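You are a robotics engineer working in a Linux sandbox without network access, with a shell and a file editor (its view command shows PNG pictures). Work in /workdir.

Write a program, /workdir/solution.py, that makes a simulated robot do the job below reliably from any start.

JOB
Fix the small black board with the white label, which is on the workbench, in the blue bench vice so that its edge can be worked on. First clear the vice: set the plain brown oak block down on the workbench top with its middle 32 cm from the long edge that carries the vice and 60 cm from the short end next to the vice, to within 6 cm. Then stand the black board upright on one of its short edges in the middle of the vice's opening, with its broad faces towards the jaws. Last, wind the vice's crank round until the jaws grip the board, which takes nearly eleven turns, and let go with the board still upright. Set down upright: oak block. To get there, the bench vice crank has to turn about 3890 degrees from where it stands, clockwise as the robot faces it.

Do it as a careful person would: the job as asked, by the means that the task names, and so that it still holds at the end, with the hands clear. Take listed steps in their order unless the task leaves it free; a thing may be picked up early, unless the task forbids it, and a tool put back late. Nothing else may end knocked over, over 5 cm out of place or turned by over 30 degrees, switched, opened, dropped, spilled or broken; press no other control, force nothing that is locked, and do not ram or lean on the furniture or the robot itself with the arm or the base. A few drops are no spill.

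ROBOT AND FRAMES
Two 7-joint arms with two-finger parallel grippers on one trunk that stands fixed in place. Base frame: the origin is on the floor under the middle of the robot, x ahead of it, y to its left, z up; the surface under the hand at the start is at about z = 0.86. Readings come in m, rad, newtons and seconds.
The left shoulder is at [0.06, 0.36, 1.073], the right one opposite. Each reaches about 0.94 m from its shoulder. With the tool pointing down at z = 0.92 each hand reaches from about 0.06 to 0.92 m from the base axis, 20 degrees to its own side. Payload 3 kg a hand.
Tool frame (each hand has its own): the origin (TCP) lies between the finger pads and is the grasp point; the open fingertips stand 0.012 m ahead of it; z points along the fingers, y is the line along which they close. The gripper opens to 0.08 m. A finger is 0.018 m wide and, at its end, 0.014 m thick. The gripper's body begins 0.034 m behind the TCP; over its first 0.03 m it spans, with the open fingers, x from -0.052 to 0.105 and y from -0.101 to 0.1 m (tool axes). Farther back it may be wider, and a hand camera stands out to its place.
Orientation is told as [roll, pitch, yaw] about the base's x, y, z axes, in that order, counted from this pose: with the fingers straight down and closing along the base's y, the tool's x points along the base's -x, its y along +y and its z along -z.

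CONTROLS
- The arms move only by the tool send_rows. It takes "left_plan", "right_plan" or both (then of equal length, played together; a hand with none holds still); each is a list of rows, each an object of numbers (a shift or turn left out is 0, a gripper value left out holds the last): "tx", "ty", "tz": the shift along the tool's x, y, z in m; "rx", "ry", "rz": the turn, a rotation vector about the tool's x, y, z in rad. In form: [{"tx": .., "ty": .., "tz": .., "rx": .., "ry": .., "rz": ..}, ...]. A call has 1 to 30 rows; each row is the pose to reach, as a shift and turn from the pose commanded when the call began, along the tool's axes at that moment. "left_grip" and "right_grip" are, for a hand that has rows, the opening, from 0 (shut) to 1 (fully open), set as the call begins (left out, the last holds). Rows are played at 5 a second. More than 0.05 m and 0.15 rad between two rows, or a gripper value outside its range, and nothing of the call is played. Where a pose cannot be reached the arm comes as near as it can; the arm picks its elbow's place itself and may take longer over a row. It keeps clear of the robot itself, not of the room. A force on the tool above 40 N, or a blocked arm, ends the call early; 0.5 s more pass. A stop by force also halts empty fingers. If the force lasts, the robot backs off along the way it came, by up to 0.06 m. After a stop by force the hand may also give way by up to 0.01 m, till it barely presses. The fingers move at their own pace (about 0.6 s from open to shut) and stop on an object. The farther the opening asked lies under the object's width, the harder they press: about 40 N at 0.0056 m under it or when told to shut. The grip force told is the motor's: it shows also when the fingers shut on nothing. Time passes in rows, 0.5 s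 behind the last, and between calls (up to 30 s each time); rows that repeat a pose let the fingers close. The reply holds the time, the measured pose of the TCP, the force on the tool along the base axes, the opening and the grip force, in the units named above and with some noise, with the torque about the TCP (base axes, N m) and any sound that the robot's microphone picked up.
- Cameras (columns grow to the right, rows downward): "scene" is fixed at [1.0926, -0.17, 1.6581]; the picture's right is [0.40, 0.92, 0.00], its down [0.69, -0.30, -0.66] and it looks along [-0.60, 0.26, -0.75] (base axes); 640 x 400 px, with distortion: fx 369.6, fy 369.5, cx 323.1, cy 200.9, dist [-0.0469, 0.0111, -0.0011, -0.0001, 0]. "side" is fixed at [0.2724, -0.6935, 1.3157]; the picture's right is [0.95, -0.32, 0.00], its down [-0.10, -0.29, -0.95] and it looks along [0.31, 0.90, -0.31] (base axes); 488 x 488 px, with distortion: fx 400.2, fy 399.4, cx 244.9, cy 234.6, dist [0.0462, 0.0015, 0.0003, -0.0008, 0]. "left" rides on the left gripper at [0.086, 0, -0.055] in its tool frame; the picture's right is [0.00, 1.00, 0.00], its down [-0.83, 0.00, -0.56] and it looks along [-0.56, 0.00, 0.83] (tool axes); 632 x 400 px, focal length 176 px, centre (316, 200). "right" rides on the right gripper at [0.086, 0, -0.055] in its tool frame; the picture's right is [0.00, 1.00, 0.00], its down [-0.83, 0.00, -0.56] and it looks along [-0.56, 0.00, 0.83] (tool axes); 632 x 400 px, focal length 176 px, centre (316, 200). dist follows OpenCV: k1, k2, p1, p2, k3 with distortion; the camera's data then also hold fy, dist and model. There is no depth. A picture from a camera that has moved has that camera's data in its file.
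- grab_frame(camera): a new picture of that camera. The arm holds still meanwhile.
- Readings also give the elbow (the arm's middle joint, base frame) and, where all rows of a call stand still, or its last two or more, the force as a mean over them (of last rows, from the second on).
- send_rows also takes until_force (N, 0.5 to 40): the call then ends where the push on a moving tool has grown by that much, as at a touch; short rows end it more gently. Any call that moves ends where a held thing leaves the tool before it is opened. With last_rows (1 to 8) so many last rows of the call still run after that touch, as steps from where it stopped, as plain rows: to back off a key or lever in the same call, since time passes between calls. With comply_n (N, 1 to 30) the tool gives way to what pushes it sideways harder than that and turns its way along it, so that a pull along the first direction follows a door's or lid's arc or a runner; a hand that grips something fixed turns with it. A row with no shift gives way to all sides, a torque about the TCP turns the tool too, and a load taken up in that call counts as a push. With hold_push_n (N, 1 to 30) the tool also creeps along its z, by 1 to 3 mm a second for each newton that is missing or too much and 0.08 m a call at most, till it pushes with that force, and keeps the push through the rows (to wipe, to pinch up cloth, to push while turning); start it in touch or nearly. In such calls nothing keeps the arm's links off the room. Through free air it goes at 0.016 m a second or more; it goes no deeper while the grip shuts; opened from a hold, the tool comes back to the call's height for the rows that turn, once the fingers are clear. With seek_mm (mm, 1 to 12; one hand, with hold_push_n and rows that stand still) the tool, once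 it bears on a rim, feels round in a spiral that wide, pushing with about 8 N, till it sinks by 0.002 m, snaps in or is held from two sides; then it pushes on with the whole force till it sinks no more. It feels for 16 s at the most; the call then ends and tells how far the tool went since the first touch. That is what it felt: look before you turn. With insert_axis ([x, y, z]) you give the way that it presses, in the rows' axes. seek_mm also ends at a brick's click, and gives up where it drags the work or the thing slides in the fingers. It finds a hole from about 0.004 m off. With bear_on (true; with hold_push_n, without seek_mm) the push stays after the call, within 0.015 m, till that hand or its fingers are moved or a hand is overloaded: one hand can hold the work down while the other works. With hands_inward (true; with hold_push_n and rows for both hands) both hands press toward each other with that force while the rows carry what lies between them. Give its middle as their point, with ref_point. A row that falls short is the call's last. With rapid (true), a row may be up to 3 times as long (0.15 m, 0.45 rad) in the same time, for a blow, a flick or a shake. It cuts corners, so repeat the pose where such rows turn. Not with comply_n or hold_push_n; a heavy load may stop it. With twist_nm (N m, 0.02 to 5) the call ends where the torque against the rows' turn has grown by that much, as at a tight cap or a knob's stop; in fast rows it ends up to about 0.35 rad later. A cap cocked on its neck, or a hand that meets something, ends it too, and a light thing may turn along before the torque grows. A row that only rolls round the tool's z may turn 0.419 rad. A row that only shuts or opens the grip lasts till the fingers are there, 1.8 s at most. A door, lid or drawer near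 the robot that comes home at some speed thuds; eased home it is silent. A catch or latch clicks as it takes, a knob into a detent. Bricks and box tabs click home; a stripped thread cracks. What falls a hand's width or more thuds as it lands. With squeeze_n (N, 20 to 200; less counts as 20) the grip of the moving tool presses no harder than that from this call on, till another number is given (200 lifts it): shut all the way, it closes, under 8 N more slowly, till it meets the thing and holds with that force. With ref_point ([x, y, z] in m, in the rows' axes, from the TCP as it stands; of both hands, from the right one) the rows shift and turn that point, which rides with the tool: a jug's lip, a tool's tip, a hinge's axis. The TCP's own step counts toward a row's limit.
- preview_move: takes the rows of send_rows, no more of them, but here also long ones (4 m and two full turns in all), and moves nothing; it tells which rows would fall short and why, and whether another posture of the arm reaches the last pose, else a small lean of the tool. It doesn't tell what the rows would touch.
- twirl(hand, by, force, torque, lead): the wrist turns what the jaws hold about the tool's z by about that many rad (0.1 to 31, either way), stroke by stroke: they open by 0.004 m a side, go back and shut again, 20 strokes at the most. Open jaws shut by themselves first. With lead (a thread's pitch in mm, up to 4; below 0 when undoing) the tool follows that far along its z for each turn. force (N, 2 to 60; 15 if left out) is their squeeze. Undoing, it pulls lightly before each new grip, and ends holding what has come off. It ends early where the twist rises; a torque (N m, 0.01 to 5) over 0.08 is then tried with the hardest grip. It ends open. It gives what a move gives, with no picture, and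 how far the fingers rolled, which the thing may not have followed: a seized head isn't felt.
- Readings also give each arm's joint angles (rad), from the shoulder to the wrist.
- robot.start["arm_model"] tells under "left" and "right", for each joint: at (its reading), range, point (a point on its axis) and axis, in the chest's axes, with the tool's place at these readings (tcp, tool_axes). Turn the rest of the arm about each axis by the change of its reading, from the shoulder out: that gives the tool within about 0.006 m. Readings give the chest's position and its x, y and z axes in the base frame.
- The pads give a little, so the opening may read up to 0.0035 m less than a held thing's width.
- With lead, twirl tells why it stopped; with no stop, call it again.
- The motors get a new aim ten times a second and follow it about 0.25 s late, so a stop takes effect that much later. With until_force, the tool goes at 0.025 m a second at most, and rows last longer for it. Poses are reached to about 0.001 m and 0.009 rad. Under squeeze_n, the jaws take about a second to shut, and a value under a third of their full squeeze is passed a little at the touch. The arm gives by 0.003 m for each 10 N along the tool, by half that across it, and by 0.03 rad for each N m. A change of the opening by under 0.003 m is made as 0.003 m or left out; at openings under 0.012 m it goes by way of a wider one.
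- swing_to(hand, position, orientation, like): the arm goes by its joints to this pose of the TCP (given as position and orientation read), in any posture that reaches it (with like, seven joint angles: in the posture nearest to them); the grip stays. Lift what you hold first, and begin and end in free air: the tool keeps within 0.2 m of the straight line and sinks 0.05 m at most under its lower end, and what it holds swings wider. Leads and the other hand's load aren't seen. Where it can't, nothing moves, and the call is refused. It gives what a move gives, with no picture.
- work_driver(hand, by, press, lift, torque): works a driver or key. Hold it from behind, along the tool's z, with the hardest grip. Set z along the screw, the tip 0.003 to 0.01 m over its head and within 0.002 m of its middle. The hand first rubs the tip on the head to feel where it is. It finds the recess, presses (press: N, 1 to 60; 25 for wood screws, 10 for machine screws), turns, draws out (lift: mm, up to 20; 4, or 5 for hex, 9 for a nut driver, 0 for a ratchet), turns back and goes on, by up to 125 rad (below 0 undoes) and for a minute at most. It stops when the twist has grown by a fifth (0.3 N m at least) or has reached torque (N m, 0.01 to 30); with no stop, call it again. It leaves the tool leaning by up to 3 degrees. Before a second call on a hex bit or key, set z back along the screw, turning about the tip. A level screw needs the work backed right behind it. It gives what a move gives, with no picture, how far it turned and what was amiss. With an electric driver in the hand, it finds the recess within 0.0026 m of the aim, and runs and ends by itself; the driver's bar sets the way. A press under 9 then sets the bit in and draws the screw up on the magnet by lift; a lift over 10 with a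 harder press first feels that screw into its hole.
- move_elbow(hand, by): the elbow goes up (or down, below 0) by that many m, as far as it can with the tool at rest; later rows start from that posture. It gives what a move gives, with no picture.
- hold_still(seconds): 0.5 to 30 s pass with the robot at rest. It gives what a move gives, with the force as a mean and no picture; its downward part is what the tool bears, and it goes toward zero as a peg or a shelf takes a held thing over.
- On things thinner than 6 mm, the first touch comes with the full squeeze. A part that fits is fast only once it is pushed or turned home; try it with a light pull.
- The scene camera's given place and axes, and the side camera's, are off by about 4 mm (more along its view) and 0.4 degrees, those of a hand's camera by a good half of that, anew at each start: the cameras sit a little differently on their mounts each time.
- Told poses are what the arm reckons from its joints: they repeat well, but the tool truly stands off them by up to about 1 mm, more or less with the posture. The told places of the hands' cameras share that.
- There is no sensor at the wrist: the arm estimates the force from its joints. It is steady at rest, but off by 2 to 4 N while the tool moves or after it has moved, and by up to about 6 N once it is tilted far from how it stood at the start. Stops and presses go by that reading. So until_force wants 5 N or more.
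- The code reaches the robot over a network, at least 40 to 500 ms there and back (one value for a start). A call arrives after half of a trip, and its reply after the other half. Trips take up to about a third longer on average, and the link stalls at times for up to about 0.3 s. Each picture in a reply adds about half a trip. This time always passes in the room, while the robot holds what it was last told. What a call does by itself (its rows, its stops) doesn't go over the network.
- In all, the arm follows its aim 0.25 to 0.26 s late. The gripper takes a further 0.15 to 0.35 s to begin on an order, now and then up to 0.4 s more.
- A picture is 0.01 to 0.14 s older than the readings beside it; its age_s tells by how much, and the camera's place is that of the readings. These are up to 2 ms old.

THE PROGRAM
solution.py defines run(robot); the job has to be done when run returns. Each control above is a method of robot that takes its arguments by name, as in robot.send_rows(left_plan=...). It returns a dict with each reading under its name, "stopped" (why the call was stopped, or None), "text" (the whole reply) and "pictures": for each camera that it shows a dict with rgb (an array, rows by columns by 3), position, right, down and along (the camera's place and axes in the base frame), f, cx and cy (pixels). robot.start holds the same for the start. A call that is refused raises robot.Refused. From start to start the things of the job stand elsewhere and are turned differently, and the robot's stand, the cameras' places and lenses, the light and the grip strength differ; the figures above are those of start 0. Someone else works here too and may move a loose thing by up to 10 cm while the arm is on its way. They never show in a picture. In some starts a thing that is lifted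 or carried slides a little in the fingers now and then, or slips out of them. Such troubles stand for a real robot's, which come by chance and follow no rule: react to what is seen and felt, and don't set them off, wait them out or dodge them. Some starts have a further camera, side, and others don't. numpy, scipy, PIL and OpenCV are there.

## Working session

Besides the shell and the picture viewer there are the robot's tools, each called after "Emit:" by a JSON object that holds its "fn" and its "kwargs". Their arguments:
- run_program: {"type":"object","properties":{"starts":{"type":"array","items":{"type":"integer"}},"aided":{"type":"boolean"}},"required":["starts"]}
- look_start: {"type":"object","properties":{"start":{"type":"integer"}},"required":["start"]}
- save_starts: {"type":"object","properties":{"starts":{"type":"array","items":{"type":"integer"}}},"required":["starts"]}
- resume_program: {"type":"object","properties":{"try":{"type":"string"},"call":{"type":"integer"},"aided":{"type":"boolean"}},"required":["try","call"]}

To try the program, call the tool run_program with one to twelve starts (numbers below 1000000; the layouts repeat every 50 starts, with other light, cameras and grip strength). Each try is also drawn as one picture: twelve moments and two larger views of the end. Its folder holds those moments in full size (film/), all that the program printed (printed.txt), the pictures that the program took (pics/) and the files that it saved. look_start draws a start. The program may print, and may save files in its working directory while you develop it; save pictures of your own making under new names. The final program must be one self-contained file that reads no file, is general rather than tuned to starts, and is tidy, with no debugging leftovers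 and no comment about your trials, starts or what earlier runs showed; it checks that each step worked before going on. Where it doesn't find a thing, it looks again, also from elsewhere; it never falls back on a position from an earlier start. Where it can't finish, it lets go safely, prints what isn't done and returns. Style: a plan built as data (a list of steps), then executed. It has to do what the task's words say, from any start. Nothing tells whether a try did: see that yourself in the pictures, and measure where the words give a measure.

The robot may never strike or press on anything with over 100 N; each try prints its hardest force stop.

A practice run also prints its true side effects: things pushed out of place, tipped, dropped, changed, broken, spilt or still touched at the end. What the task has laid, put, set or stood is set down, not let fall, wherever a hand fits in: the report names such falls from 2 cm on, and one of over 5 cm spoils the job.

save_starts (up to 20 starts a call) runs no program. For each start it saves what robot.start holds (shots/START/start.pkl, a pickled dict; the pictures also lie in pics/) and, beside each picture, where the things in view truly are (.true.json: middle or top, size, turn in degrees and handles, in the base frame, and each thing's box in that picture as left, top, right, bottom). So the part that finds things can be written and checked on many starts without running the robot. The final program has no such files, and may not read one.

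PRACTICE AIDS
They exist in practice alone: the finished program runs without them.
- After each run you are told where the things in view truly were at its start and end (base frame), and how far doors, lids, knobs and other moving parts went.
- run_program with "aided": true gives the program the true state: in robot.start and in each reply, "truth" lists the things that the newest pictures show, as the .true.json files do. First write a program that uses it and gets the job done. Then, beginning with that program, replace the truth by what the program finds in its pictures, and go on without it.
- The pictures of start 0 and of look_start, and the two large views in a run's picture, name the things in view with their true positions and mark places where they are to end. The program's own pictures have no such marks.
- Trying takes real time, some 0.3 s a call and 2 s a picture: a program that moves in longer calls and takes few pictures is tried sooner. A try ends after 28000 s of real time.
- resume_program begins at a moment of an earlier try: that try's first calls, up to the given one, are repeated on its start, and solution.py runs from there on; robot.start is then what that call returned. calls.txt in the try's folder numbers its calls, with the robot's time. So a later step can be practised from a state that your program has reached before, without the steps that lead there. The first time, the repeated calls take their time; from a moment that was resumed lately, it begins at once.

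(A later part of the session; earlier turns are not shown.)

```bash
cd /workdir && for f in dev/parts/6*.py; do echo "#### $f"; cat $f; done
```

```text
#### dev/parts/60_view.py


# ---------------------------------------------------------------- matching outlines to pictures

def ramp(values, zero, one):
    return np.clip((values - zero) / (one - zero), 0, 1)


def sample(image, pixels):
    """An image's values at pixel places (..., 2)."""
    flat = np.pad(pixels.reshape(-1, 2) - 0.5, ((0, -(pixels.size // 2) % 1024 + 1024), (0, 0)))
    values = cv2.remap(image, flat.astype(np.float32).reshape(-1, 1024, 2), None, cv2.INTER_LINEAR,
                       borderMode=cv2.BORDER_REPLICATE)
    return values.reshape(len(flat), -1)[:pixels.size // 2].reshape(pixels.shape[:-1] + image.shape[2:])


class Outline:
    """Points along the edges of some boxes, each with the normals of the two faces that meet there."""

    def __init__(self, boxes, spacing):
        marks = []
        for box, axis in product(boxes, range(3)):
            along, first, second = np.roll(np.eye(3), -axis, 0)
            number = max(1, round(2 * box.half[axis] / spacing))
            for a, b, part in product((-1, 1), (-1, 1), (2 * np.arange(number) + 1) / number - 1):
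                point = apply(box.pose, [box.half * (a * first + b * second + part * along)])[0]
                if all(other.distance(point) > 0.001 for other in boxes if other is not box):
                    marks.append([point, box.pose[:3, :3] @ (a * first), box.pose[:3, :3] @ (b * second)])
        self.points, self.first, self.second = np.swapaxes(marks, 0, 1)


class View:
    """One picture, with its camera and with maps of what each pixel may show."""

    def __init__(self, picture, hand):
        self.camera = shift(*picture["position"])
        self.camera[:3, :3] = np.transpose([picture["right"], picture["down"], picture["along"]])
        self.focal = np.array([picture["f"], picture.get("fy", picture["f"])])
        self.centre = np.array([picture["cx"], picture["cy"]])
        self.distortion = picture.get("dist")
        self.rgb = cv2.GaussianBlur(picture["rgb"].astype(np.float32), (0, 0), 0.7)
        red, green, blue = np.moveaxis(np.log(cv2.GaussianBlur(self.rgb, (0, 0), 0.8) + 6), 2, 0)
        self.tints = np.dstack([(red + green) / 2 - blue, red - green, green])
        self.depth = np.full(red.shape, np.inf, np.float32)
        self.hand, self.bench, self.likeness = hand, None, {}

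    def pixels(self, points):
        """Where points given in the camera's frame show."""
        rays = points[..., :2] / np.maximum(points[..., 2:], 1e-3)
        if self.distortion is not None:
            square = np.minimum((rays ** 2).sum(-1, keepdims=True), 2.0)
            rays = rays * (1 + self.distortion[0] * square + self.distortion[1] * square ** 2)
        return rays * self.focal + self.centre

    def in_sight(self, points, pixels):
        """Which of these points in the camera's frame lie in the picture, with nothing known before them."""
        column, row = np.moveaxis(np.clip(pixels, 0, np.array(self.depth.shape[::-1]) - 1).astype(int), -1, 0)
        framed = ((pixels > 3) & (pixels < np.array(self.depth.shape[::-1]) - 3)).all(-1)
        return framed & (points[..., 2] > 0.02) & (points[..., 2] < self.depth[row, column] + 0.008)

    def read(self, image, points):
        """An image's values at points in the base frame, and which of the points are in sight."""
        points = (points - place(self.camera)) @ self.camera[:3, :3]
        pixels = self.pixels(points)
        return sample(image, pixels), self.in_sight(points, pixels)

    def is_near(self, points, most):
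        """Which points are within a distance and are looked down on, not grazed."""
        distances = np.linalg.norm(points - place(self.camera), axis=-1)
        return (distances < most) & (self.camera[2, 3] - points[..., 2] > 0.5 * distances)

    def bench_reach(self, frame, first, strip):
        """How far the bench top's colour goes on along a frame's x, judged over a strip of its y."""
        distances = np.arange(first, 0.5, 0.002)
        tints, seen = self.read(self.tints, apply(frame, grid(distances, strip, [0])).reshape(len(distances), -1, 3))
        shown = seen.sum(1) >= 3
        if not shown.any():
            return np.inf
        yellow, red, light = np.transpose([np.median(row[mask], 0) - self.bench for row, mask in zip(tints[shown], seen[shown])])
        beyond = ndimage.median_filter((np.abs(red) > 0.045) | (yellow < -0.15) | (light < -1.0), 15, mode="nearest")
        return distances[shown][beyond.argmax()] if beyond.any() and not beyond[0] else np.inf

    def within(self, kind, box):
        """The likeness to a kind of each pixel at which a box should show."""
        corners = self.pixels(apply(inverse(self.camera), box.corners()))
        mask = cv2.fillConvexPoly(np.zeros(self.depth.shape, np.uint8), cv2.convexHull(corners.astype(np.int32)), 1)
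        mask = (cv2.erode(mask, None) > 0) & (self.depth > (inverse(self.camera) @ box.pose)[2, 3])
        return self.likeness[kind][mask]

    def hide_behind(self, boxes):
        """Note how far each pixel's ray gets before it meets the hand or one of the boxes."""
        rows, columns = self.depth.shape
        pixels = np.stack(np.meshgrid(np.arange(1.01, columns, 2), np.arange(1.01, rows, 2)), -1)
        rays = np.pad((pixels - self.centre) / self.focal, ((0, 0), (0, 0), (0, 1)), constant_values=1)
        depth = np.full(rays.shape[:2], np.inf)
        for box in self.hand + boxes:
            camera = inverse(box.pose) @ self.camera
            slopes = np.tensordot(camera[:3, :3], rays, (1, 2)) + 1e-9
            walls = [(side * box.half - place(camera))[:, None, None] / slopes for side in (-1, 1)]
            near, far = np.minimum(*walls).max(0), np.maximum(*walls).min(0)
            depth = np.where((0 < near) & (near < far), np.minimum(depth, near), depth)
        self.depth = depth.repeat(2, 0).repeat(2, 1)

    def classify(self, bench):
        """Work out the maps of likeness from the pixels' tints against the bench top's."""
        self.bench = bench
        yellow, red, light = np.moveaxis(self.tints - np.float32(bench), 2, 0)
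        blue = ramp(yellow + 2 * red, -0.5, -0.8)
        oak = ramp(red, 0.02, 0.07) * ramp(red + 0.09 * light, -0.03, 0.01) * ramp(yellow, -0.2, -0.08)
        stain = np.maximum(ramp(red - 0.4 * yellow, 0.035, 0.075) * ramp(light, -0.4, -0.7), ramp(light, -1.7, -2.1))
        sheen = ramp(yellow + 0.2 * np.minimum(light, 0), -0.09, -0.21) * (1 - blue) * ramp(red, 0.2, 0.13)
        steel = cv2.dilate(np.isfinite(self.depth).astype(np.uint8), None, iterations=3)
        self.likeness = {
            "bench": (-0.12 < yellow) * (yellow < 0.3) * (np.abs(red) < 0.07) * ramp(light, -1.1, -0.8),
            "vice": blue,
            "black board": np.maximum(stain * (1 - oak), sheen * (1 - 0.7 * steel).astype(np.float32)),
            "oak block": oak,
            "label": ramp(yellow, -0.1, -0.2) * ramp(light, -0.5, -0.25),
            "pad": ramp(light, -0.2, -1.0),
            "crank bar": ramp(light, -2.0, 0.0),
            "crank handle": ramp(light, -0.7, -2.0),
        }

    def match(self, outline, poses, kind, reach):
        """For each pose: how well the outline sits on a border of that kind, and how much of it is in sight."""
        local = inverse(self.camera) @ poses
        eye = place(inverse(local))
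        side = np.subtract(*[np.sign(eye @ normals.T - (outline.points * normals).sum(1))
                             for normals in (outline.first, outline.second)]) / 2
        points = apply(local, outline.points)
        pixels = self.pixels(points)
        along = self.pixels(apply(local, outline.points + 1e-4 * np.cross(outline.first, outline.second))) - pixels
        stride = np.maximum(reach * self.focal[0] / np.maximum(points[..., 2], 0.02), 1.0) * side
        outward = along[..., ::-1] * (-1, 1) * (stride / (np.linalg.norm(along, axis=-1) + 1e-9))[..., None]
        inner, outer = sample(self.rgb, pixels - outward), sample(self.rgb, pixels + outward)
        contrast = np.abs(inner - outer).sum(-1) / (np.maximum(inner, outer).sum(-1) + 30)
        likeness = self.likeness[kind]
        outward *= 1 + 1 / np.maximum(np.abs(stride), 1)[..., None]
        border = sample(likeness, pixels - outward) - sample(likeness, pixels + outward)
        seen = (side != 0) & self.in_sight(points, pixels)
        fit = (0.6 * border + 0.4 * np.tanh(3 * contrast)) * seen
        return np.array([fit.sum(1), seen.sum(1)]) / np.maximum(np.abs(side).sum(1), 1)


def share(views, kind, box):
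    """How much of what should show of a box has the likeness of a kind."""
    likeness = np.concatenate([view.within(kind, box) for view in views])
    return likeness.sum() / max(len(likeness), 1)


def agreement(views, kind, points):
    """The likeness of points to a kind, as a mean over the pictures that show them."""
    likeness, seen = np.swapaxes([view.read(view.likeness[kind], points) for view in views], 0, 1)
    return (likeness * seen).sum(0) / np.maximum(seen.sum(0), 1)


def level_freedoms(pose, radius):
    """Sliding and turning on a level surface, in the axes of a pose."""
    x, y, z = pose[:3, :3]
    return np.array([[*x, 0, 0, 0], [*y, 0, 0, 0], [0, 0, 0, *z / radius]])


def nudges(freedoms, step):
    """Small motions: all mixes of steps either way in each freedom (a shift and a turn)."""
    twists = grid(*[(0, -1, 1, -2, 2) if len(freedoms) <= 3 else (0, -1, 1)] * len(freedoms)) @ freedoms * step
    motions = np.tile(np.eye(4), (len(twists), 1, 1))
    motions[:, :3, :3], motions[:, :3, 3] = Rotation.from_rotvec(twists[:, 3:]).as_matrix(), twists[:, :3]
    return motions


def refine(views, outline, kind, pose, freedoms, step, finest=0.0003):
    """Move the pose in ever smaller steps to where the outline fits best; gives it with its fit and share in sight."""
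    while True:
        poses = pose @ nudges(freedoms, step)
        fit, seen = sum(view.match(outline, poses, kind, step) for view in views)
        best = np.argmax(fit - HIDDEN_FIT * seen)
        pose, step = poses[best], step * (0.7 if len(freedoms) <= 3 else 0.8)
        if step < finest:
            return pose, fit[best] / max(seen[best], 0.01), seen[best]


#### dev/parts/65_sight.py
# ---------------------------------------------------------------- finding things

class Bench:
    """The bench top, and which square centimetres of it have something on them."""

    def __init__(self, vice, edge, end):
        self.corner, self.inward = vice @ shift(edge, end), -np.sign(end)
        self.box = Box.spanning((0, BENCH_DEPTH + 0.02), (-2.0, 2.0), (-BENCH_HEIGHT, 0)).at(self.corner)
        axes = np.arange(0.015, BENCH_DEPTH - 0.02, 0.01), np.arange(0.015, 1.0, 0.01)
        self.cells = self.points(grid(*axes)).reshape(len(axes[0]), -1, 3)
        self.suspect, self.taken = np.ones(self.cells.shape[:2], bool), np.zeros(self.cells.shape[:2], bool)
        self.room = np.ones(self.taken.shape)

    def points(self, places, height=0.0):
        """Points over places that are counted from the long edge and the short end."""
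        return apply(self.corner, np.pad(np.multiply(places, (1, self.inward)), ((0, 0), (0, 1)), constant_values=height))

    def update(self, view, known):
        """A cell is taken if the last two pictures of it showed no bench; known boxes are left out."""
        likeness, seen = view.read(view.likeness["bench"], self.cells)
        seen &= view.is_near(self.cells, 0.7)
        self.taken[seen] = (self.suspect & (likeness < 0.5))[seen]
        self.suspect[seen] = likeness[seen] < 0.5
        clutter = self.taken & (np.min([box.distance(self.cells) for box in known], 0) > 0.02)
        clutter = ndimage.binary_opening(clutter, np.ones((2, 2)))
        self.room = 0.01 * ndimage.distance_transform_edt(~clutter) - 0.005 if clutter.any() else np.ones(clutter.shape)

    def distance(self, points):
        """How far points are from the clutter."""
        local = (points - place(self.corner)) @ self.corner[:3, :3]
        index = (local[..., :2] * (1, self.inward) - 0.015) / 0.01
        inside = np.clip(index, 0, np.array(self.room.shape) - 1)
        across = ndimage.map_coordinates(self.room, np.moveaxis(inside, -1, 0), order=1)
        across = np.hypot(np.maximum(across, 0), 0.01 * np.linalg.norm(index - inside, axis=-1))
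        return np.hypot(across, np.maximum(local[..., 2] - CLUTTER_HEIGHT, 0))


class Sight:
    """Takes pictures and finds the vice, the bench's edges and the loose things in them."""

    def __init__(self, arms, poses):
        self.arms, self.poses = {arm.name: arm for arm in arms}, poses
        self.mounts, self.bench_tints = defaultdict(list), defaultdict(list)
        self.bench_points = grid(np.arange(0.3, 1.0, 0.02), np.arange(-0.7, 0.7, 0.02), [BENCH_HEIGHT])
        self.vice_boxes = []

    def thing_boxes(self, but=None):
        return [THINGS[thing].at(pose) for thing, pose in self.poses.items() if thing != but and pose is not None]

    def look(self, camera):
        """A new picture from one camera."""
        return self.admit(camera, self.arms["left"].call("grab_frame", camera=camera)["pictures"][camera])

    def admit(self, camera, picture):
        """Make a picture ready for use."""
        arm = self.arms.get(camera)
        view = View(picture, arm.boxes() if arm else [])
        view.hide_behind(self.vice_boxes + self.thing_boxes())
        tints, seen = view.read(view.tints, self.bench_points)
        if seen.sum() > 300 or not self.bench_tints[camera]:
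            tints = tints[seen] if seen.sum() > 100 else view.tints[::4, ::4].reshape(-1, 3)
            warm = tints[tints[:, 0] > np.percentile(tints[:, 0], 80) - 0.15]
            self.bench_tints[camera].append(np.median(warm[warm[:, 1] <= np.percentile(warm[:, 1], 70)], 0))
        view.hide_behind(self.vice_boxes)
        view.classify(np.median(self.bench_tints[camera], 0))
        if arm:
            self.calibrate(arm, view)
        return view

    def calibrate(self, arm, view):
        """Correct a hand camera's told place by where its pictures show the open finger pads."""
        mounts = self.mounts[arm.name]
        if arm.opening > FULL_OPENING - 0.0006:
            view.depth.fill(np.inf)
            pads, fit, _ = refine([view], Outline(PADS, 0.0015), "pad", arm.pose, np.eye(6)[:3], 0.002)
            if fit > FAIR_FIT:
                mounts.append(place(inverse(arm.pose) @ pads))
        if mounts:
            view.camera[:3, 3] -= arm.pose[:3, :3] @ np.median(mounts, 0)
        view.hide_behind(self.vice_boxes)

    def find_vice(self, views):
        """The vice's rough pose, from any pictures that show it, else None."""
        outline = Outline([VICE[name] for name in BLUE_PARTS], 0.025)
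        readings = [view.read(view.likeness["vice"], self.bench_points + 0.04 * Z) for view in views]
        blue = sum((likeness - 0.5) * seen for likeness, seen in readings)
        poses = level_poses(self.bench_points[np.argsort(-blue)[:300]], np.radians(np.arange(-90, 91, 15)))
        fits = sum(view.match(outline, poses, "vice", 0.012)[0] for view in views)
        found = [refine(views, outline, "vice", pose, level_freedoms(pose, 0.1), 0.008, 0.002)
                 for pose in poses[np.argsort(-fits)[:6]]]
        pose, fit, seen = max(found, key=lambda result: result[1] * result[2])
        return pose if fit > 0.22 and seen > 0.9 else None

    @staticmethod
    def measure_vice(view, vice, others):
        """The vice's exact pose, from a picture taken over it. Others are boxes that may hide it."""
        view.hide_behind(others)
        outline = Outline([VICE[name] for name in BLUE_PARTS], 0.006)
        vice, fit, seen = refine([view], outline, "vice", vice, level_freedoms(vice, 0.1), 0.007)
        if fit < 0.2 or seen < 0.5:
            raise Trouble("the vice does not show clearly from close by")
        return vice

    def measure_bench(self, view, vice):
        """The bench, from where its colour ends before the vice and beside it."""
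        view.hide_behind(self.vice_boxes)
        beside = np.arange(0.09, 0.17, 0.01)
        edge = view.bench_reach(vice @ turn(Z, np.pi), 0.02, [*beside, *-beside])
        end = min((side * view.bench_reach(vice @ turn(Z, side * 90 * DEG), 0.11, -side * np.arange(-0.06, 0.2, 0.01))
                   for side in (-1, 1)), key=abs)
        if not np.isfinite([edge, end]).all():
            raise Trouble("the bench's edges do not show")
        bench = Bench(vice, -edge, end)
        self.bench_points = bench.cells.reshape(-1, 3)
        return bench

    @staticmethod
    def crank_phase(views, vice, phases):
        """The one of some phases at which the crank's dark handle and bright bar fit the pictures best."""
        poses = np.array([crank_pose(vice, phase) for phase in phases])
        fits = sum(view.match(Outline([CRANK[part]], 0.004), poses, part, reach)[0]
                   for view in views for part in CRANK for reach in (0.002, 0.004))
        return phases[ndimage.uniform_filter1d(fits, 3).argmax()]

    def resting_poses(self, thing, views, vice):
        """Ways for a thing to rest on the bench, on the jaws or between them that have its colour in their middle."""
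        steps, poses = np.arange(-0.07, 0.075, 0.01), []
        surfaces = [self.bench_points, apply(vice, grid(steps, steps, [JAW_TOP])),
                    apply(vice, grid(steps[4:-4], steps[2:-2], [SLIDE_TOP]))]
        for surface, lie in product(surfaces, LIES):
            spots = surface + Z * (np.abs(lie[2, :3]) @ THINGS[thing].half)
            likely = agreement(views, thing, spots[:, None] + grid(*[(-0.007, 0.007)] * 3)).mean(1) > 0.45
            poses.append(level_poses(spots[likely & views[-1].is_near(spots, 0.55)], np.radians(np.arange(0, 180, 12))) @ lie)
        return np.concatenate(poses)

    @staticmethod
    def tumbled_poses(thing, views, point):
        """Poses turned every way, at the places near a point where the pictures agree best on the thing's colour."""
        steps = np.arange(-0.16, 0.165, 0.01)
        cells = grid(point[0] + steps, point[1] + steps, BENCH_HEIGHT + np.arange(0.005, 0.2, 0.01)).reshape(len(steps), len(steps), -1, 3)
        density = ndimage.gaussian_filter(ramp(agreement(views, thing, cells), 0.55, 0.85), 1.5, mode="constant")
        peaks = np.argsort(-(density * (density == ndimage.maximum_filter(density, 5))).ravel())[:3]
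        spots = cells.reshape(-1, 3)[peaks, None] + grid(*[(-0.01, 0, 0.01)] * 3)
        return placed(spots.reshape(-1, 3), [turn(twist) for twist in Rotation.random(500, 0).as_rotvec()])

    def fit(self, thing, views, pose, tumbled=False):
        """A pose made exact, after a score of how sure it is."""
        box, outline = THINGS[thing], Outline([THINGS[thing]], 0.01 if tumbled else 0.005)
        freedoms = np.diag([1, 1, 1, 25, 20, 20]) if tumbled else level_freedoms(pose, 0.05)
        pose, fit, seen = refine(views, outline, thing, pose, freedoms, 0.005, 0.0006 if tumbled else 0.0003)
        edges, others = apply(pose, outline.points), self.vice_boxes + self.thing_boxes(but=thing)
        gap = min(edges[:, 2].min() - BENCH_HEIGHT, *(other.distance(edges).min() for other in others))
        score = (fit * ramp(seen / (1 + tumbled), 0.3, 0.6) * ramp(share(views, thing, box.at(pose)), 0.5, 0.8)
                 * ramp(abs(gap), 0.012, 0.005))
        if thing == "black board" and pose[2, 3] < BENCH_HEIGHT + 0.01:
            score *= 0.85 + 0.15 * ramp(share(views, "label", box.at(pose)), 0.02, 0.07)
        return score, pose

    def best_fit(self, thing, views, poses, tumbled=False):
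        """The best that can be made of some rough poses, after its score."""
        found, outline = [(0.0, None)], Outline([THINGS[thing]], 0.02)
        fit, seen = np.hstack([sum(view.match(outline, part, thing, 0.007) for view in views)
                               for part in np.array_split(poses, 1 + len(poses) // 5000)])
        rank = np.where(seen > 0.4, fit - HIDDEN_FIT * seen, -np.inf)
        while len(found) <= 8 and np.isfinite(rank).any():
            best = poses[rank.argmax()]
            found.append(self.fit(thing, views, best, tumbled))
            alike = (np.abs((poses[:, :3, :3] * best[:3, :3]).sum(1)) > 0.87).all(1)
            rank[alike & (np.linalg.norm(place(poses) - place(best), axis=1) < 0.025)] = -np.inf
        return max(found, key=lambda result: result[0])

    def find(self, thing, views, vice, point):
        """Where pictures of the surroundings of a point show a loose thing best, after a score."""
        for view in views:
            view.hide_behind(self.vice_boxes + self.thing_boxes(but=thing))
        score, pose = self.best_fit(thing, views, self.resting_poses(thing, views, vice))
        if len(views) > 2 and score < SURE_FIT:
            tumbled = self.best_fit(thing, views, self.tumbled_poses(thing, views, point), True)
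            if tumbled[0] > score + 0.06:
                return tumbled
        return score, pose

    def check(self, thing, view):
        """A loose thing's exact pose if a picture shows it about where it is known to be, else None."""
        view.hide_behind(self.vice_boxes + self.thing_boxes(but=thing))
        score, pose = self.fit(thing, [view], self.poses[thing])
        return pose if score > LEAST_FIT else None

    def held(self, arm, hold):
        """The tool's pose in the board's frame as the hand's camera shows it, if the board has clearly slid."""
        view = self.look(arm.name)
        x, y, z = hold[:3, :3].T
        freedoms = np.array([[*x, 0, 0, 0], [*z, 0, 0, 0], [0, 0, 0, *40 * y]])
        pose, fit, seen = refine([view], Outline([BOARD], 0.004), "black board", arm.pose @ inverse(hold), freedoms, 0.006)
        distance, angle = apart(pose, arm.pose @ inverse(hold))
        slid = fit > 0.25 and seen > 0.5 and (distance > 0.006 or angle > 4 * DEG)
        return inverse(pose) @ arm.pose if slid else hold
```

```bash
cd /workdir && cat dev/parts/70_job.py
```

```text
# ---------------------------------------------------------------- the job

class Job:
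    """What is known about the scene, and the actions that the plan is made of."""

    def __init__(self, robot):
        readings = dict(robot.start)
        self.arms = [Arm(robot, readings, name) for name in HANDS]
        self.planner = Planner(self.arms)
        self.sight = Sight(self.arms)
        self.first_views = {camera: self.sight.admit(camera, picture) for camera, picture in readings["pictures"].items()}
        self.vice = self.bench = self.oak_goal = self.way_back = None
        self.poses = dict.fromkeys(THINGS)
        self.last_seen = dict.fromkeys(THINGS)
        self.phase = self.wound = 0.0
        self.slides_tried = 0
        self.tight = self.checked = self.parked = False

    # ------------------------------------------------------------ moving about

    def swing(self, arm, posture, goal=None):
        way = self.planner.way(arm, posture)
        poses = arm.chain.forward(np.array(way))[0]
        if goal is not None:
            poses[-1] = goal
        for posture, pose in zip(way, poses):
            arm.swing(posture, pose)

    def park(self, arm):
        if np.abs(arm.joints - PARKED).max() > 0.25:
            self.swing(arm, PARKED)

    def enter(self, route, opening=FULL_OPENING):
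        """Bring the route's arm to its first key pose, with the other arm out of the way."""
        if route is None:
            raise Trouble("no arm has a clear way for this")
        self.park(self.planner.other(route.arm))
        self.swing(route.arm, route.posture, route.keys[0])
        if abs(route.arm.opening - opening) > 0.003:
            route.arm.grip(opening)
        return route.arm

    # ------------------------------------------------------------ looking

    def view(self, point, distance=0.34, facings=(0, -45, 45, -90, 90), slant=-15):
        """Take a hand's camera to look at a point."""
        yaw = yaw_of(self.vice)
        options = choices(lambda facing, tilt: view_keys(point, distance, yaw + facing, tilt),
                          np.radians(facings), np.radians(slant + np.array([0, 20, 40])),
                          cost=lambda facing, tilt: 0.3 * abs(facing) + 0.5 * abs(tilt - slant * DEG))
        return self.sight.look(self.enter(self.planner.best_route(options, finger_balls(FULL_OPENING))).name)

    def note_vice(self, vice):
        self.vice = vice
        closed = vice @ shift(SCREW_LEAD * self.wound / (2 * np.pi))
        parts = {name: box.at(closed if name in MOVING_PARTS else vice) for name, box in VICE.items()}
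        self.sight.vice_boxes = list(parts.values())
        self.planner.boxes.update(parts)
        self.planner.boxes.update({name: box.at(crank_pose(vice, self.phase)) for name, box in CRANK.items()})

    def note(self, thing, pose):
        self.poses[thing] = self.last_seen[thing] = pose
        self.planner.boxes[thing] = THINGS[thing].at(pose)

    def forget(self, thing):
        self.poses[thing] = None
        self.planner.boxes.pop(thing, None)

    def thing_boxes(self, but=None):
        return [THINGS[thing].at(pose) for thing, pose in self.poses.items() if thing != but and pose is not None]

    def sees(self, thing, view):
        """Whether a picture shows a loose thing; if so, its pose and the clutter round it are noted."""
        pose = self.sight.find(thing, view, self.vice, self.poses[thing], self.thing_boxes(but=thing))
        if pose is not None:
            self.note(thing, pose)
            self.map_clutter(view)
        return pose is not None

    def map_clutter(self, view):
        known = self.sight.vice_boxes + [box.grown(0.005) for box in self.thing_boxes()]
        view.hide_behind(known)
        self.bench.update(view, known)

    def search(self, thing):
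        """Look for a loose thing from over its last place, from the sides, then all over the bench."""
        stations = [(point,) for point in self.bench.points(SEARCH_PLACES)]
        if self.last_seen[thing] is not None:
            below = np.array([*place(self.last_seen[thing])[:2], BENCH_HEIGHT + 0.03])
            stations[:0] = [(below, 0.3, (0, -45, 45)), (below, 0.28, (-90, 90, -60, 60), 5)]
        for station in stations:
            with suppress(Trouble):
                if self.sees(thing, self.view(*station)):
                    return
        self.forget(thing)
        raise Trouble(f"the {thing} is nowhere to be seen")

    def spot(self, thing, view):
        if not self.sees(thing, view):
            self.search(thing)

    def confirm(self, thing, arm, within):
        """Look again from where the arm stands, in case the thing is not where the route has it."""
        expected = self.poses[thing]
        if not self.sees(thing, self.sight.look(arm.name)):
            self.forget(thing)
            raise Trouble(f"the {thing} does not show where it was")
        distance, angle = apart(expected, self.poses[thing])
        if distance > within or angle > 15 * within:
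            raise Trouble(f"the {thing} lies {distance * 1000:.0f} mm and {angle / DEG:.0f} degrees from where it was seen")

    # ------------------------------------------------------------ holding things

    def load_way(self, start, goal, ignore):
        return self.planner.load_way(start, goal, self.bench.points(WORK_PLACES, 0.01), ignore)

    def carry(self, thing, route):
        """Take a thing up, carry it along the route and set it down."""
        arm, carry = self.enter(route), route.detail
        self.confirm(thing, arm, 0.02)
        arm.move(above(self.poses[thing] @ carry.hold, 0.045))
        self.confirm(thing, arm, 0.01)
        start = self.poses[thing]
        _, grasp, lifted, *way, _, _ = carry_keys(start, *carry)
        self.take(arm, thing, grasp, 2 * np.abs(carry.hold[:3, 1]) @ THINGS[thing].half)
        hold = inverse(start) @ arm.pose
        try:
            arm.move(lifted, step=0.015)
            arm.move(*way, step=0.025)
            if thing == "black board":
                hold = self.sight.held(arm, hold)
                arm.move(up(carry.goal @ hold, carry.way[-1, 2] - carry.goal[2, 3]))
            self.set_down(arm, carry.goal @ hold)
        finally:
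            self.last_seen[thing] = arm.pose @ inverse(hold)
        self.note(thing, carry.goal)
        arm.grip(FULL_OPENING)
        self.way_back = None
        arm.move(up(arm.aim, 0.002), above(back(arm.aim, 0.035), 0.07), step=0.015)
        self.spot(thing, self.sight.look(arm.name))

    def take(self, arm, thing, grasp, width):
        """Come down round a thing by feel and shut the fingers; from then on its pose counts as unknown."""
        on_bench = grasp[2, 3] < BENCH_HEIGHT + 0.02
        arm.touch(above(grasp, 0.01), 10.0, 0.005)
        met = arm.touch(above(grasp, -0.012 * on_bench))
        if met != on_bench or arm.pose[2, 3] > grasp[2, 3] + 0.008:
            raise Trouble(f"the fingers did not come down freely round the {thing}")
        if on_bench:
            arm.move(up(arm.aim, 0.001))
        arm.grip(0.0)
        self.forget(thing)
        if abs(arm.opening - width) > 0.005:
            raise Trouble(f"the fingers shut to {arm.opening * 1000:.0f} mm instead of on the {thing}")
        self.way_back = arm.aim

    @staticmethod
    def set_down(arm, rest):
        """Lower what the hand holds until it is felt to stand, allowing for a slide in the fingers."""
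        width = arm.opening
        touched = arm.touch(up(rest, 0.035), step=0.005) or arm.touch(up(rest, -0.02))
        if arm.opening < width - 0.005:
            raise Trouble("the load slipped out")
        if not touched or arm.pose[2, 3] > rest[2, 3] + 0.04:
            raise Trouble("the load was not felt to stand at the right height")

    def let_go(self):
        """After trouble: put a load back where it was taken, open the fingers and draw away."""
        for arm in self.arms:
            arm.aim = arm.pose
            if arm.opening < 0.01:
                arm.play(densify([arm.aim, up(arm.aim, 0.05)], 0.015, ROW_TURN))
            elif self.way_back is not None and arm.read("grip_force") > 8:
                high = [up(pose, BENCH_HEIGHT + 0.26 - pose[2, 3]) for pose in (arm.aim, self.way_back)]
                arm.play(densify([arm.aim, *high, up(self.way_back, 0.05)], 0.02, ROW_TURN))
                arm.touch(up(arm.aim, -0.07))
            if arm.opening < FULL_OPENING - 0.003:
                arm.grip(FULL_OPENING)
            if self.planner.is_hemmed_in(arm):
                arm.play(densify([arm.aim, up(back(arm.aim, 0.03), 0.015), up(back(arm.aim, 0.04), 0.06)], 0.015, ROW_TURN))
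            arm.aim = arm.pose
        self.way_back = None

    def set_aside(self, thing, holds, lies):
        """Carry a thing to a free place, and set it down there in the first of some lies that can be reached."""
        start, spots = self.poses[thing], self.bench.points(WORK_PLACES, 0.01)
        room = np.min([self.planner.free_radius(spots, [thing]), *(box.distance(spots) / 2 for box in self.thing_boxes(thing))], 0)
        spots = spots[np.argsort(np.linalg.norm(spots - place(start), axis=1) - 5 * np.minimum(room, 0.11))[:12:2]]
        for lie in lies:
            options = []
            for spot in spots:
                middle = [*spot[:2], BENCH_HEIGHT + np.abs(lie[2, :3]) @ THINGS[thing].half]
                goals = level_poses([middle], np.radians(np.arange(0, 360, 45))) @ lie
                options += carries([start], holds, goals, self.load_way(place(start), spot, [thing]))
            if route := self.planner.best_route(options, finger_balls(FULL_OPENING), [thing]):
                return self.carry(thing, route)
        raise Trouble(f"no arm has a clear way to take the {thing}")

    # ------------------------------------------------------------ the survey

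    def survey(self):
        """Find the vice roughly in the first pictures, then measure it and the bench from close by."""
        views, self.first_views = self.first_views, None
        if views is None:
            for arm in self.arms:
                arm.play(densify([arm.aim, up(arm.aim, 0.02) @ turn(Z, 0.3)], 0.02, ROW_TURN))
            views = {camera: self.sight.look(camera) for camera in ("scene", *HANDS)}
        vice = self.sight.find_vice(list(views.values()))
        if vice is None:
            raise Trouble("the vice does not show")
        self.note_vice(vice)
        self.planner.boxes["bench"] = Bench(vice, -0.1, 1.0).box
        self.note("oak block", vice @ shift(z=JAW_TOP + OAK.half[2]))
        view = self.view(apply(vice, [(-0.02, 0, 0)])[0])
        vice = self.sight.measure_vice(view, vice, self.thing_boxes())
        self.phase = self.sight.crank_phase([view, *map(views.get, HANDS)], vice, np.radians(np.arange(-180, 180, 2)))
        self.note_vice(vice)
        self.bench = self.sight.measure_bench(view, vice)
        self.planner.boxes.update(bench=self.bench.box, clutter=self.bench)
        self.spot("oak block", view)
        self.search("black board")
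        for hand in HANDS:
            self.map_clutter(views[hand])
        self.oak_goal = self.bench.points([(OAK_FROM_EDGE, OAK_FROM_END)], OAK.half[2])[0]

    # ------------------------------------------------------------ the oak block

    def move_oak(self):
        if self.poses["oak block"] is None:
            self.search("oak block")
        route = self.plan_oak()
        if route is None:
            holds = end_holds(OAK, (0, 90, 180, 270), (35, 45, 55))
            return self.set_aside("oak block", holds, [LIES[0], LIES[1], LIES[1] @ SYMMETRIES[1]])
        if self.poses["black board"] is not None and not self.board_is_standing():
            self.planner.boxes["oak's place"] = OAK.at(route.detail.goal)
            slide = not self.can_take_board(["oak block"]) and self.plan_slide(["oak's place"], ["oak block"])
            del self.planner.boxes["oak's place"]
            if slide:
                return self.slide_board(slide)
        self.carry("oak block", route)

    def plan_oak(self):
        oak, ignore = self.poses["oak block"], ["oak block"]
        holds = middle_holds() if oak[2, 2] > 0.7 else end_holds(OAK, (0, 180), (35, 45, 55))
        nudges = [np.zeros(3), *(0.025 * turn(Z, angle)[:3, 0] for angle in np.arange(8) * 45 * DEG)]
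        goals = level_poses(self.oak_goal + nudges, yaw_of(self.vice) + np.arange(8) * 45 * DEG)

        def cost(goal):
            room = self.planner.room_for(OAK.at(goal), ignore)
            return 4 * np.linalg.norm(place(goal) - self.oak_goal) + 30 * max(0, 0.04 - room)

        options = carries([oak], holds, goals, self.load_way(place(oak), self.oak_goal, ignore), cost)
        return self.planner.best_route(options, finger_balls(FULL_OPENING), ignore)

    # ------------------------------------------------------------ the board

    def stand_board(self):
        board = self.poses["black board"]
        if board is None:
            self.search("black board")
        elif route := self.plan_pick():
            self.carry("black board", route)
        elif abs(board[2, 2]) < 0.85 or board[2, 3] > BENCH_HEIGHT + 0.035:
            holds = end_holds(BOARD, (0, 90, 180, 270), (34, 46, 65, 90))
            self.set_aside("black board", holds, [LIES[0], SYMMETRIES[2], LIES[1], LIES[1] @ SYMMETRIES[1]])
        elif route := self.plan_slide():
            self.slide_board(route)
        elif self.can_take_board(["oak block"]):
            self.set_aside("oak block", middle_holds(), [LIES[0]])
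        else:
            self.slides_tried += 1
            self.forget("black board")
            raise Trouble("no arm has a clear way to the black board")

    def can_take_board(self, absent):
        return bool(self.plan_pick(absent) or self.plan_slide(absent, absent))

    def plan_pick(self, absent=()):
        """A route that stands the board in the vice, as if some boxes were absent."""
        board, ignore = self.poses["black board"], ["black board", *absent]
        holds = end_holds(BOARD, (0, 90, 180, 270), (34, 40, 46, 65, 90))
        options = carries([board], holds, standing(self.vice) @ SYMMETRIES,
                          self.load_way(place(board), place(self.vice), ignore))
        return self.planner.best_route(options, finger_balls(FULL_OPENING), ignore, floor=-0.33 - 0.15 * self.slides_tried)

    def plan_slide(self, absent=(), absent_later=()):
        """A route that slides the board to where it can be picked up later, as if some boxes were absent."""
        board, ignore, later = self.poses["black board"], ["black board", *absent], ["black board", *absent_later]
        picks, holds = [], end_holds(BOARD, [0], [40], [0])
        for via, goal, length in self.planner.slides(place(board), self.bench.points(WORK_PLACES, BOARD.half[2]), ignore):
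            way = self.load_way(goal, place(self.vice), later)
            for spin in np.radians([-90, -60, -30, 0, 30, 60]):
                stations = [level(via, yaw_of(board)), level(goal, yaw_of(board) + spin)]
                if self.planner.room_for(BOARD.at(stations[-1]), later) > 0.03:
                    picks += [Choice(pick.keys, stations, pick.cost + 0.7 * length + 0.08 * abs(spin))
                              for pick in carries(stations[1:], holds, standing(self.vice) @ SYMMETRIES[:2], way)]
        tried = set()
        for pick in self.planner.routes(picks, finger_balls(FULL_OPENING), later, floor=-0.8):
            if id(pick.detail) not in tried and len(tried) < 25:
                tried.add(id(pick.detail))
                holds = choices(lambda stations, *hold: slide_keys([board, *stations], *hold), [pick.detail],
                                np.arange(18) * 20 * DEG, np.radians([-36, -27, -15, 0, 15, 25]), (0, 0.02),
                                cost=lambda stations, facing, tilt, short: 0.2 * abs(tilt) + 3 * short)
                if route := self.planner.best_route(holds, finger_balls(SLIDE_OPENING), ignore, floor=-0.65):
                    return route
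        return None

    def slide_board(self, route):
        """Draw the board over the bench with the fingertips to where it can be picked up."""
        self.slides_tried += 1
        arm = self.enter(route)
        self.confirm("black board", arm, 0.02)
        way, *hold = route.detail
        _, contact, *stations, _ = slide_keys([self.poses["black board"], *way], *hold)
        arm.move(up(contact, 0.015), opening=SLIDE_OPENING)
        if not arm.touch(up(contact, -0.008)):
            raise Trouble("the fingertips did not meet the board")
        down = (-Z @ arm.aim[:3, :3]).tolist()
        stations = [up(station, arm.aim[2, 3] - contact[2, 3]) for station in stations]
        stopped = arm.play(densify([arm.aim, *stations], 0.012, 0.07), hold_push_n=8, insert_axis=down)
        arm.aim = arm.pose
        self.note("black board", way[-1])
        if stopped:
            self.forget("black board")
            raise Trouble(f"sliding the board was stopped ({stopped})")
        arm.move(up(arm.aim, 0.10), step=0.02)
        arm.grip(FULL_OPENING)
        self.spot("black board", self.sight.look(arm.name))

    def look_at_vice(self):
        return self.view(apply(self.vice, [(0, 0, JAW_TOP)])[0], 0.22, (0, -30, 30), 5)

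    # ------------------------------------------------------------ the crank

    def plan_crank(self):
        """The route with the longest strokes that an arm can make all round."""
        self.planner.boxes["sweep"] = CRANK_SWEEP.at(self.vice)
        options = choices(lambda *detail: crank_keys(self.vice, self.phase, *detail), np.radians([60]),
                          np.radians(np.arange(-135, 121, 15)), np.radians([45, 60, 75, 90]), (0, np.pi))
        route = self.planner.best_route(options, finger_balls(CRANK_OPENING), CRANK)
        del self.planner.boxes["sweep"]
        return route

    def wind(self):
        """Turn the crank stroke by stroke, the last strokes by feel, until it is tight."""
        route = self.plan_crank()
        arm = self.enter(route)
        span, roll, *hold = route.detail
        axis = self.vice
        self.phase = self.sight.crank_phase([self.sight.look(arm.name)], axis, self.phase + np.radians(np.arange(-25, 25)))
        grasp = on_handle(axis, self.phase, roll, *hold)
        arm.move(back(grasp, 0.06), opening=0.05)
        try:
            if arm.touch(grasp, 10.0):
                raise Trouble("a finger met the crank's handle end-on")
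            while not self.tight:
                if self.wound > WIND_ANGLE + np.pi:
                    raise Trouble("the jaws have closed on nothing")
                arm.play([arm.aim], 0.0)
                if abs(arm.opening - HANDLE_WIDTH) > 0.004:
                    raise Trouble(f"the fingers shut to {arm.opening * 1000:.0f} mm instead of on the crank's handle")
                by_feel = self.wound + span > WIND_ANGLE - 90 * DEG
                parts = np.linspace(0, span, 1 + int(np.ceil(span / (0.044 if by_feel else ROW_TURN + 0.005))))[1:]
                stopped = arm.play([on_handle(axis, self.phase + part, roll + part, *hold) for part in parts],
                                   **({"until_force": TIGHTENING_FORCE} if by_feel else {}))
                _, across, above = place(inverse(crank_pose(axis, self.phase)) @ arm.pose)
                turned = np.arctan2(-above, -across) if stopped else span
                self.phase, self.wound = self.phase + turned, self.wound + turned
                if stopped and (not by_feel or arm.opening < HANDLE_WIDTH / 2):
                    raise Trouble(f"the crank was stopped after {self.wound / DEG:.0f} degrees ({stopped})")
                self.tight = bool(stopped)
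                if not stopped:
                    outward = -crank_pose(axis, self.phase)[:3, 1]
                    axis = shift(*0.4 * (np.hypot(across, above) - CRANK_RADIUS) * outward) @ axis
                    parts = np.linspace(span, 0, 1 + int(np.ceil(span / (ROW_TURN + 0.005))))[1:]
                    arm.play([arm.aim] * 3 + [on_handle(axis, self.phase, roll + part, *hold) for part in parts], CRANK_OPENING)
        finally:
            arm.aim = arm.pose
            arm.grip(0.05)
            arm.play(densify([arm.aim, back(arm.aim, 0.06)], 0.015, ROW_TURN))
            self.note_vice(self.vice)
            self.note("black board", self.vice @ shift(SCREW_LEAD * max(0, self.wound / (2 * np.pi) - 5.4)) @ inverse(self.vice) @ standing(self.vice))

    def inspect(self):
        """A last look at the board and at the oak block."""
        self.spot("black board", self.look_at_vice())
        self.search("oak block")
        self.checked = True

    def finish(self):
        for arm in self.arms:
            self.park(arm)
        self.parked = True

    # ------------------------------------------------------------ the checks

    def is_surveyed(self):
        return self.oak_goal is not None

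    def oak_is_placed(self):
        oak = self.poses["oak block"]
        return (self.is_surveyed() and oak is not None and oak[2, 2] > 0.98
                and np.linalg.norm(place(oak) - self.oak_goal) < OAK_TOLERANCE)

    def board_is_standing(self):
        if self.poses["black board"] is None:
            return False
        board = inverse(self.vice) @ self.poses["black board"]
        return abs(board[2, 0]) > 0.99 and abs(board[0, 2]) > 0.95 and abs(board[1, 3]) < 0.012 and abs(board[0, 3]) < 0.04

    def crank_is_tight(self):
        return self.tight

    def is_inspected(self):
        return self.checked

    def hands_are_clear(self):
        return self.parked


Step = namedtuple("Step", "aim action is_done")
PLAN = [
    Step("find the vice, the bench's edges and the things", Job.survey, Job.is_surveyed),
    Step("set the oak block down at its place", Job.move_oak, Job.oak_is_placed),
    Step("stand the black board in the vice", Job.stand_board, Job.board_is_standing),
    Step("wind the crank until the jaws grip the board", Job.wind, Job.crank_is_tight),
    Step("look over the work", Job.inspect, Job.is_inspected),
    Step("take the hands clear", Job.finish, Job.hands_are_clear),
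]


def run(robot):
    """Works at the first step of the plan that is not yet seen to be done, until none is left."""
    job = Job(robot)
    attempts = dict.fromkeys(PLAN, 0)
    while pending := [step for step in PLAN if not step.is_done(job)]:
        step = pending[0]
        attempts[step] += 1
        if attempts[step] > MOST_ATTEMPTS:
            print("Not done:", "; ".join(step.aim for step in pending))
            return
        print("Step:", step.aim)
        try:
            step.action(job)
        except (Trouble, robot.Refused) as trouble:
            print("Trouble:", trouble)
            job.let_go()
    print("The board stands gripped in the vice, and the oak block is at its place.")
```

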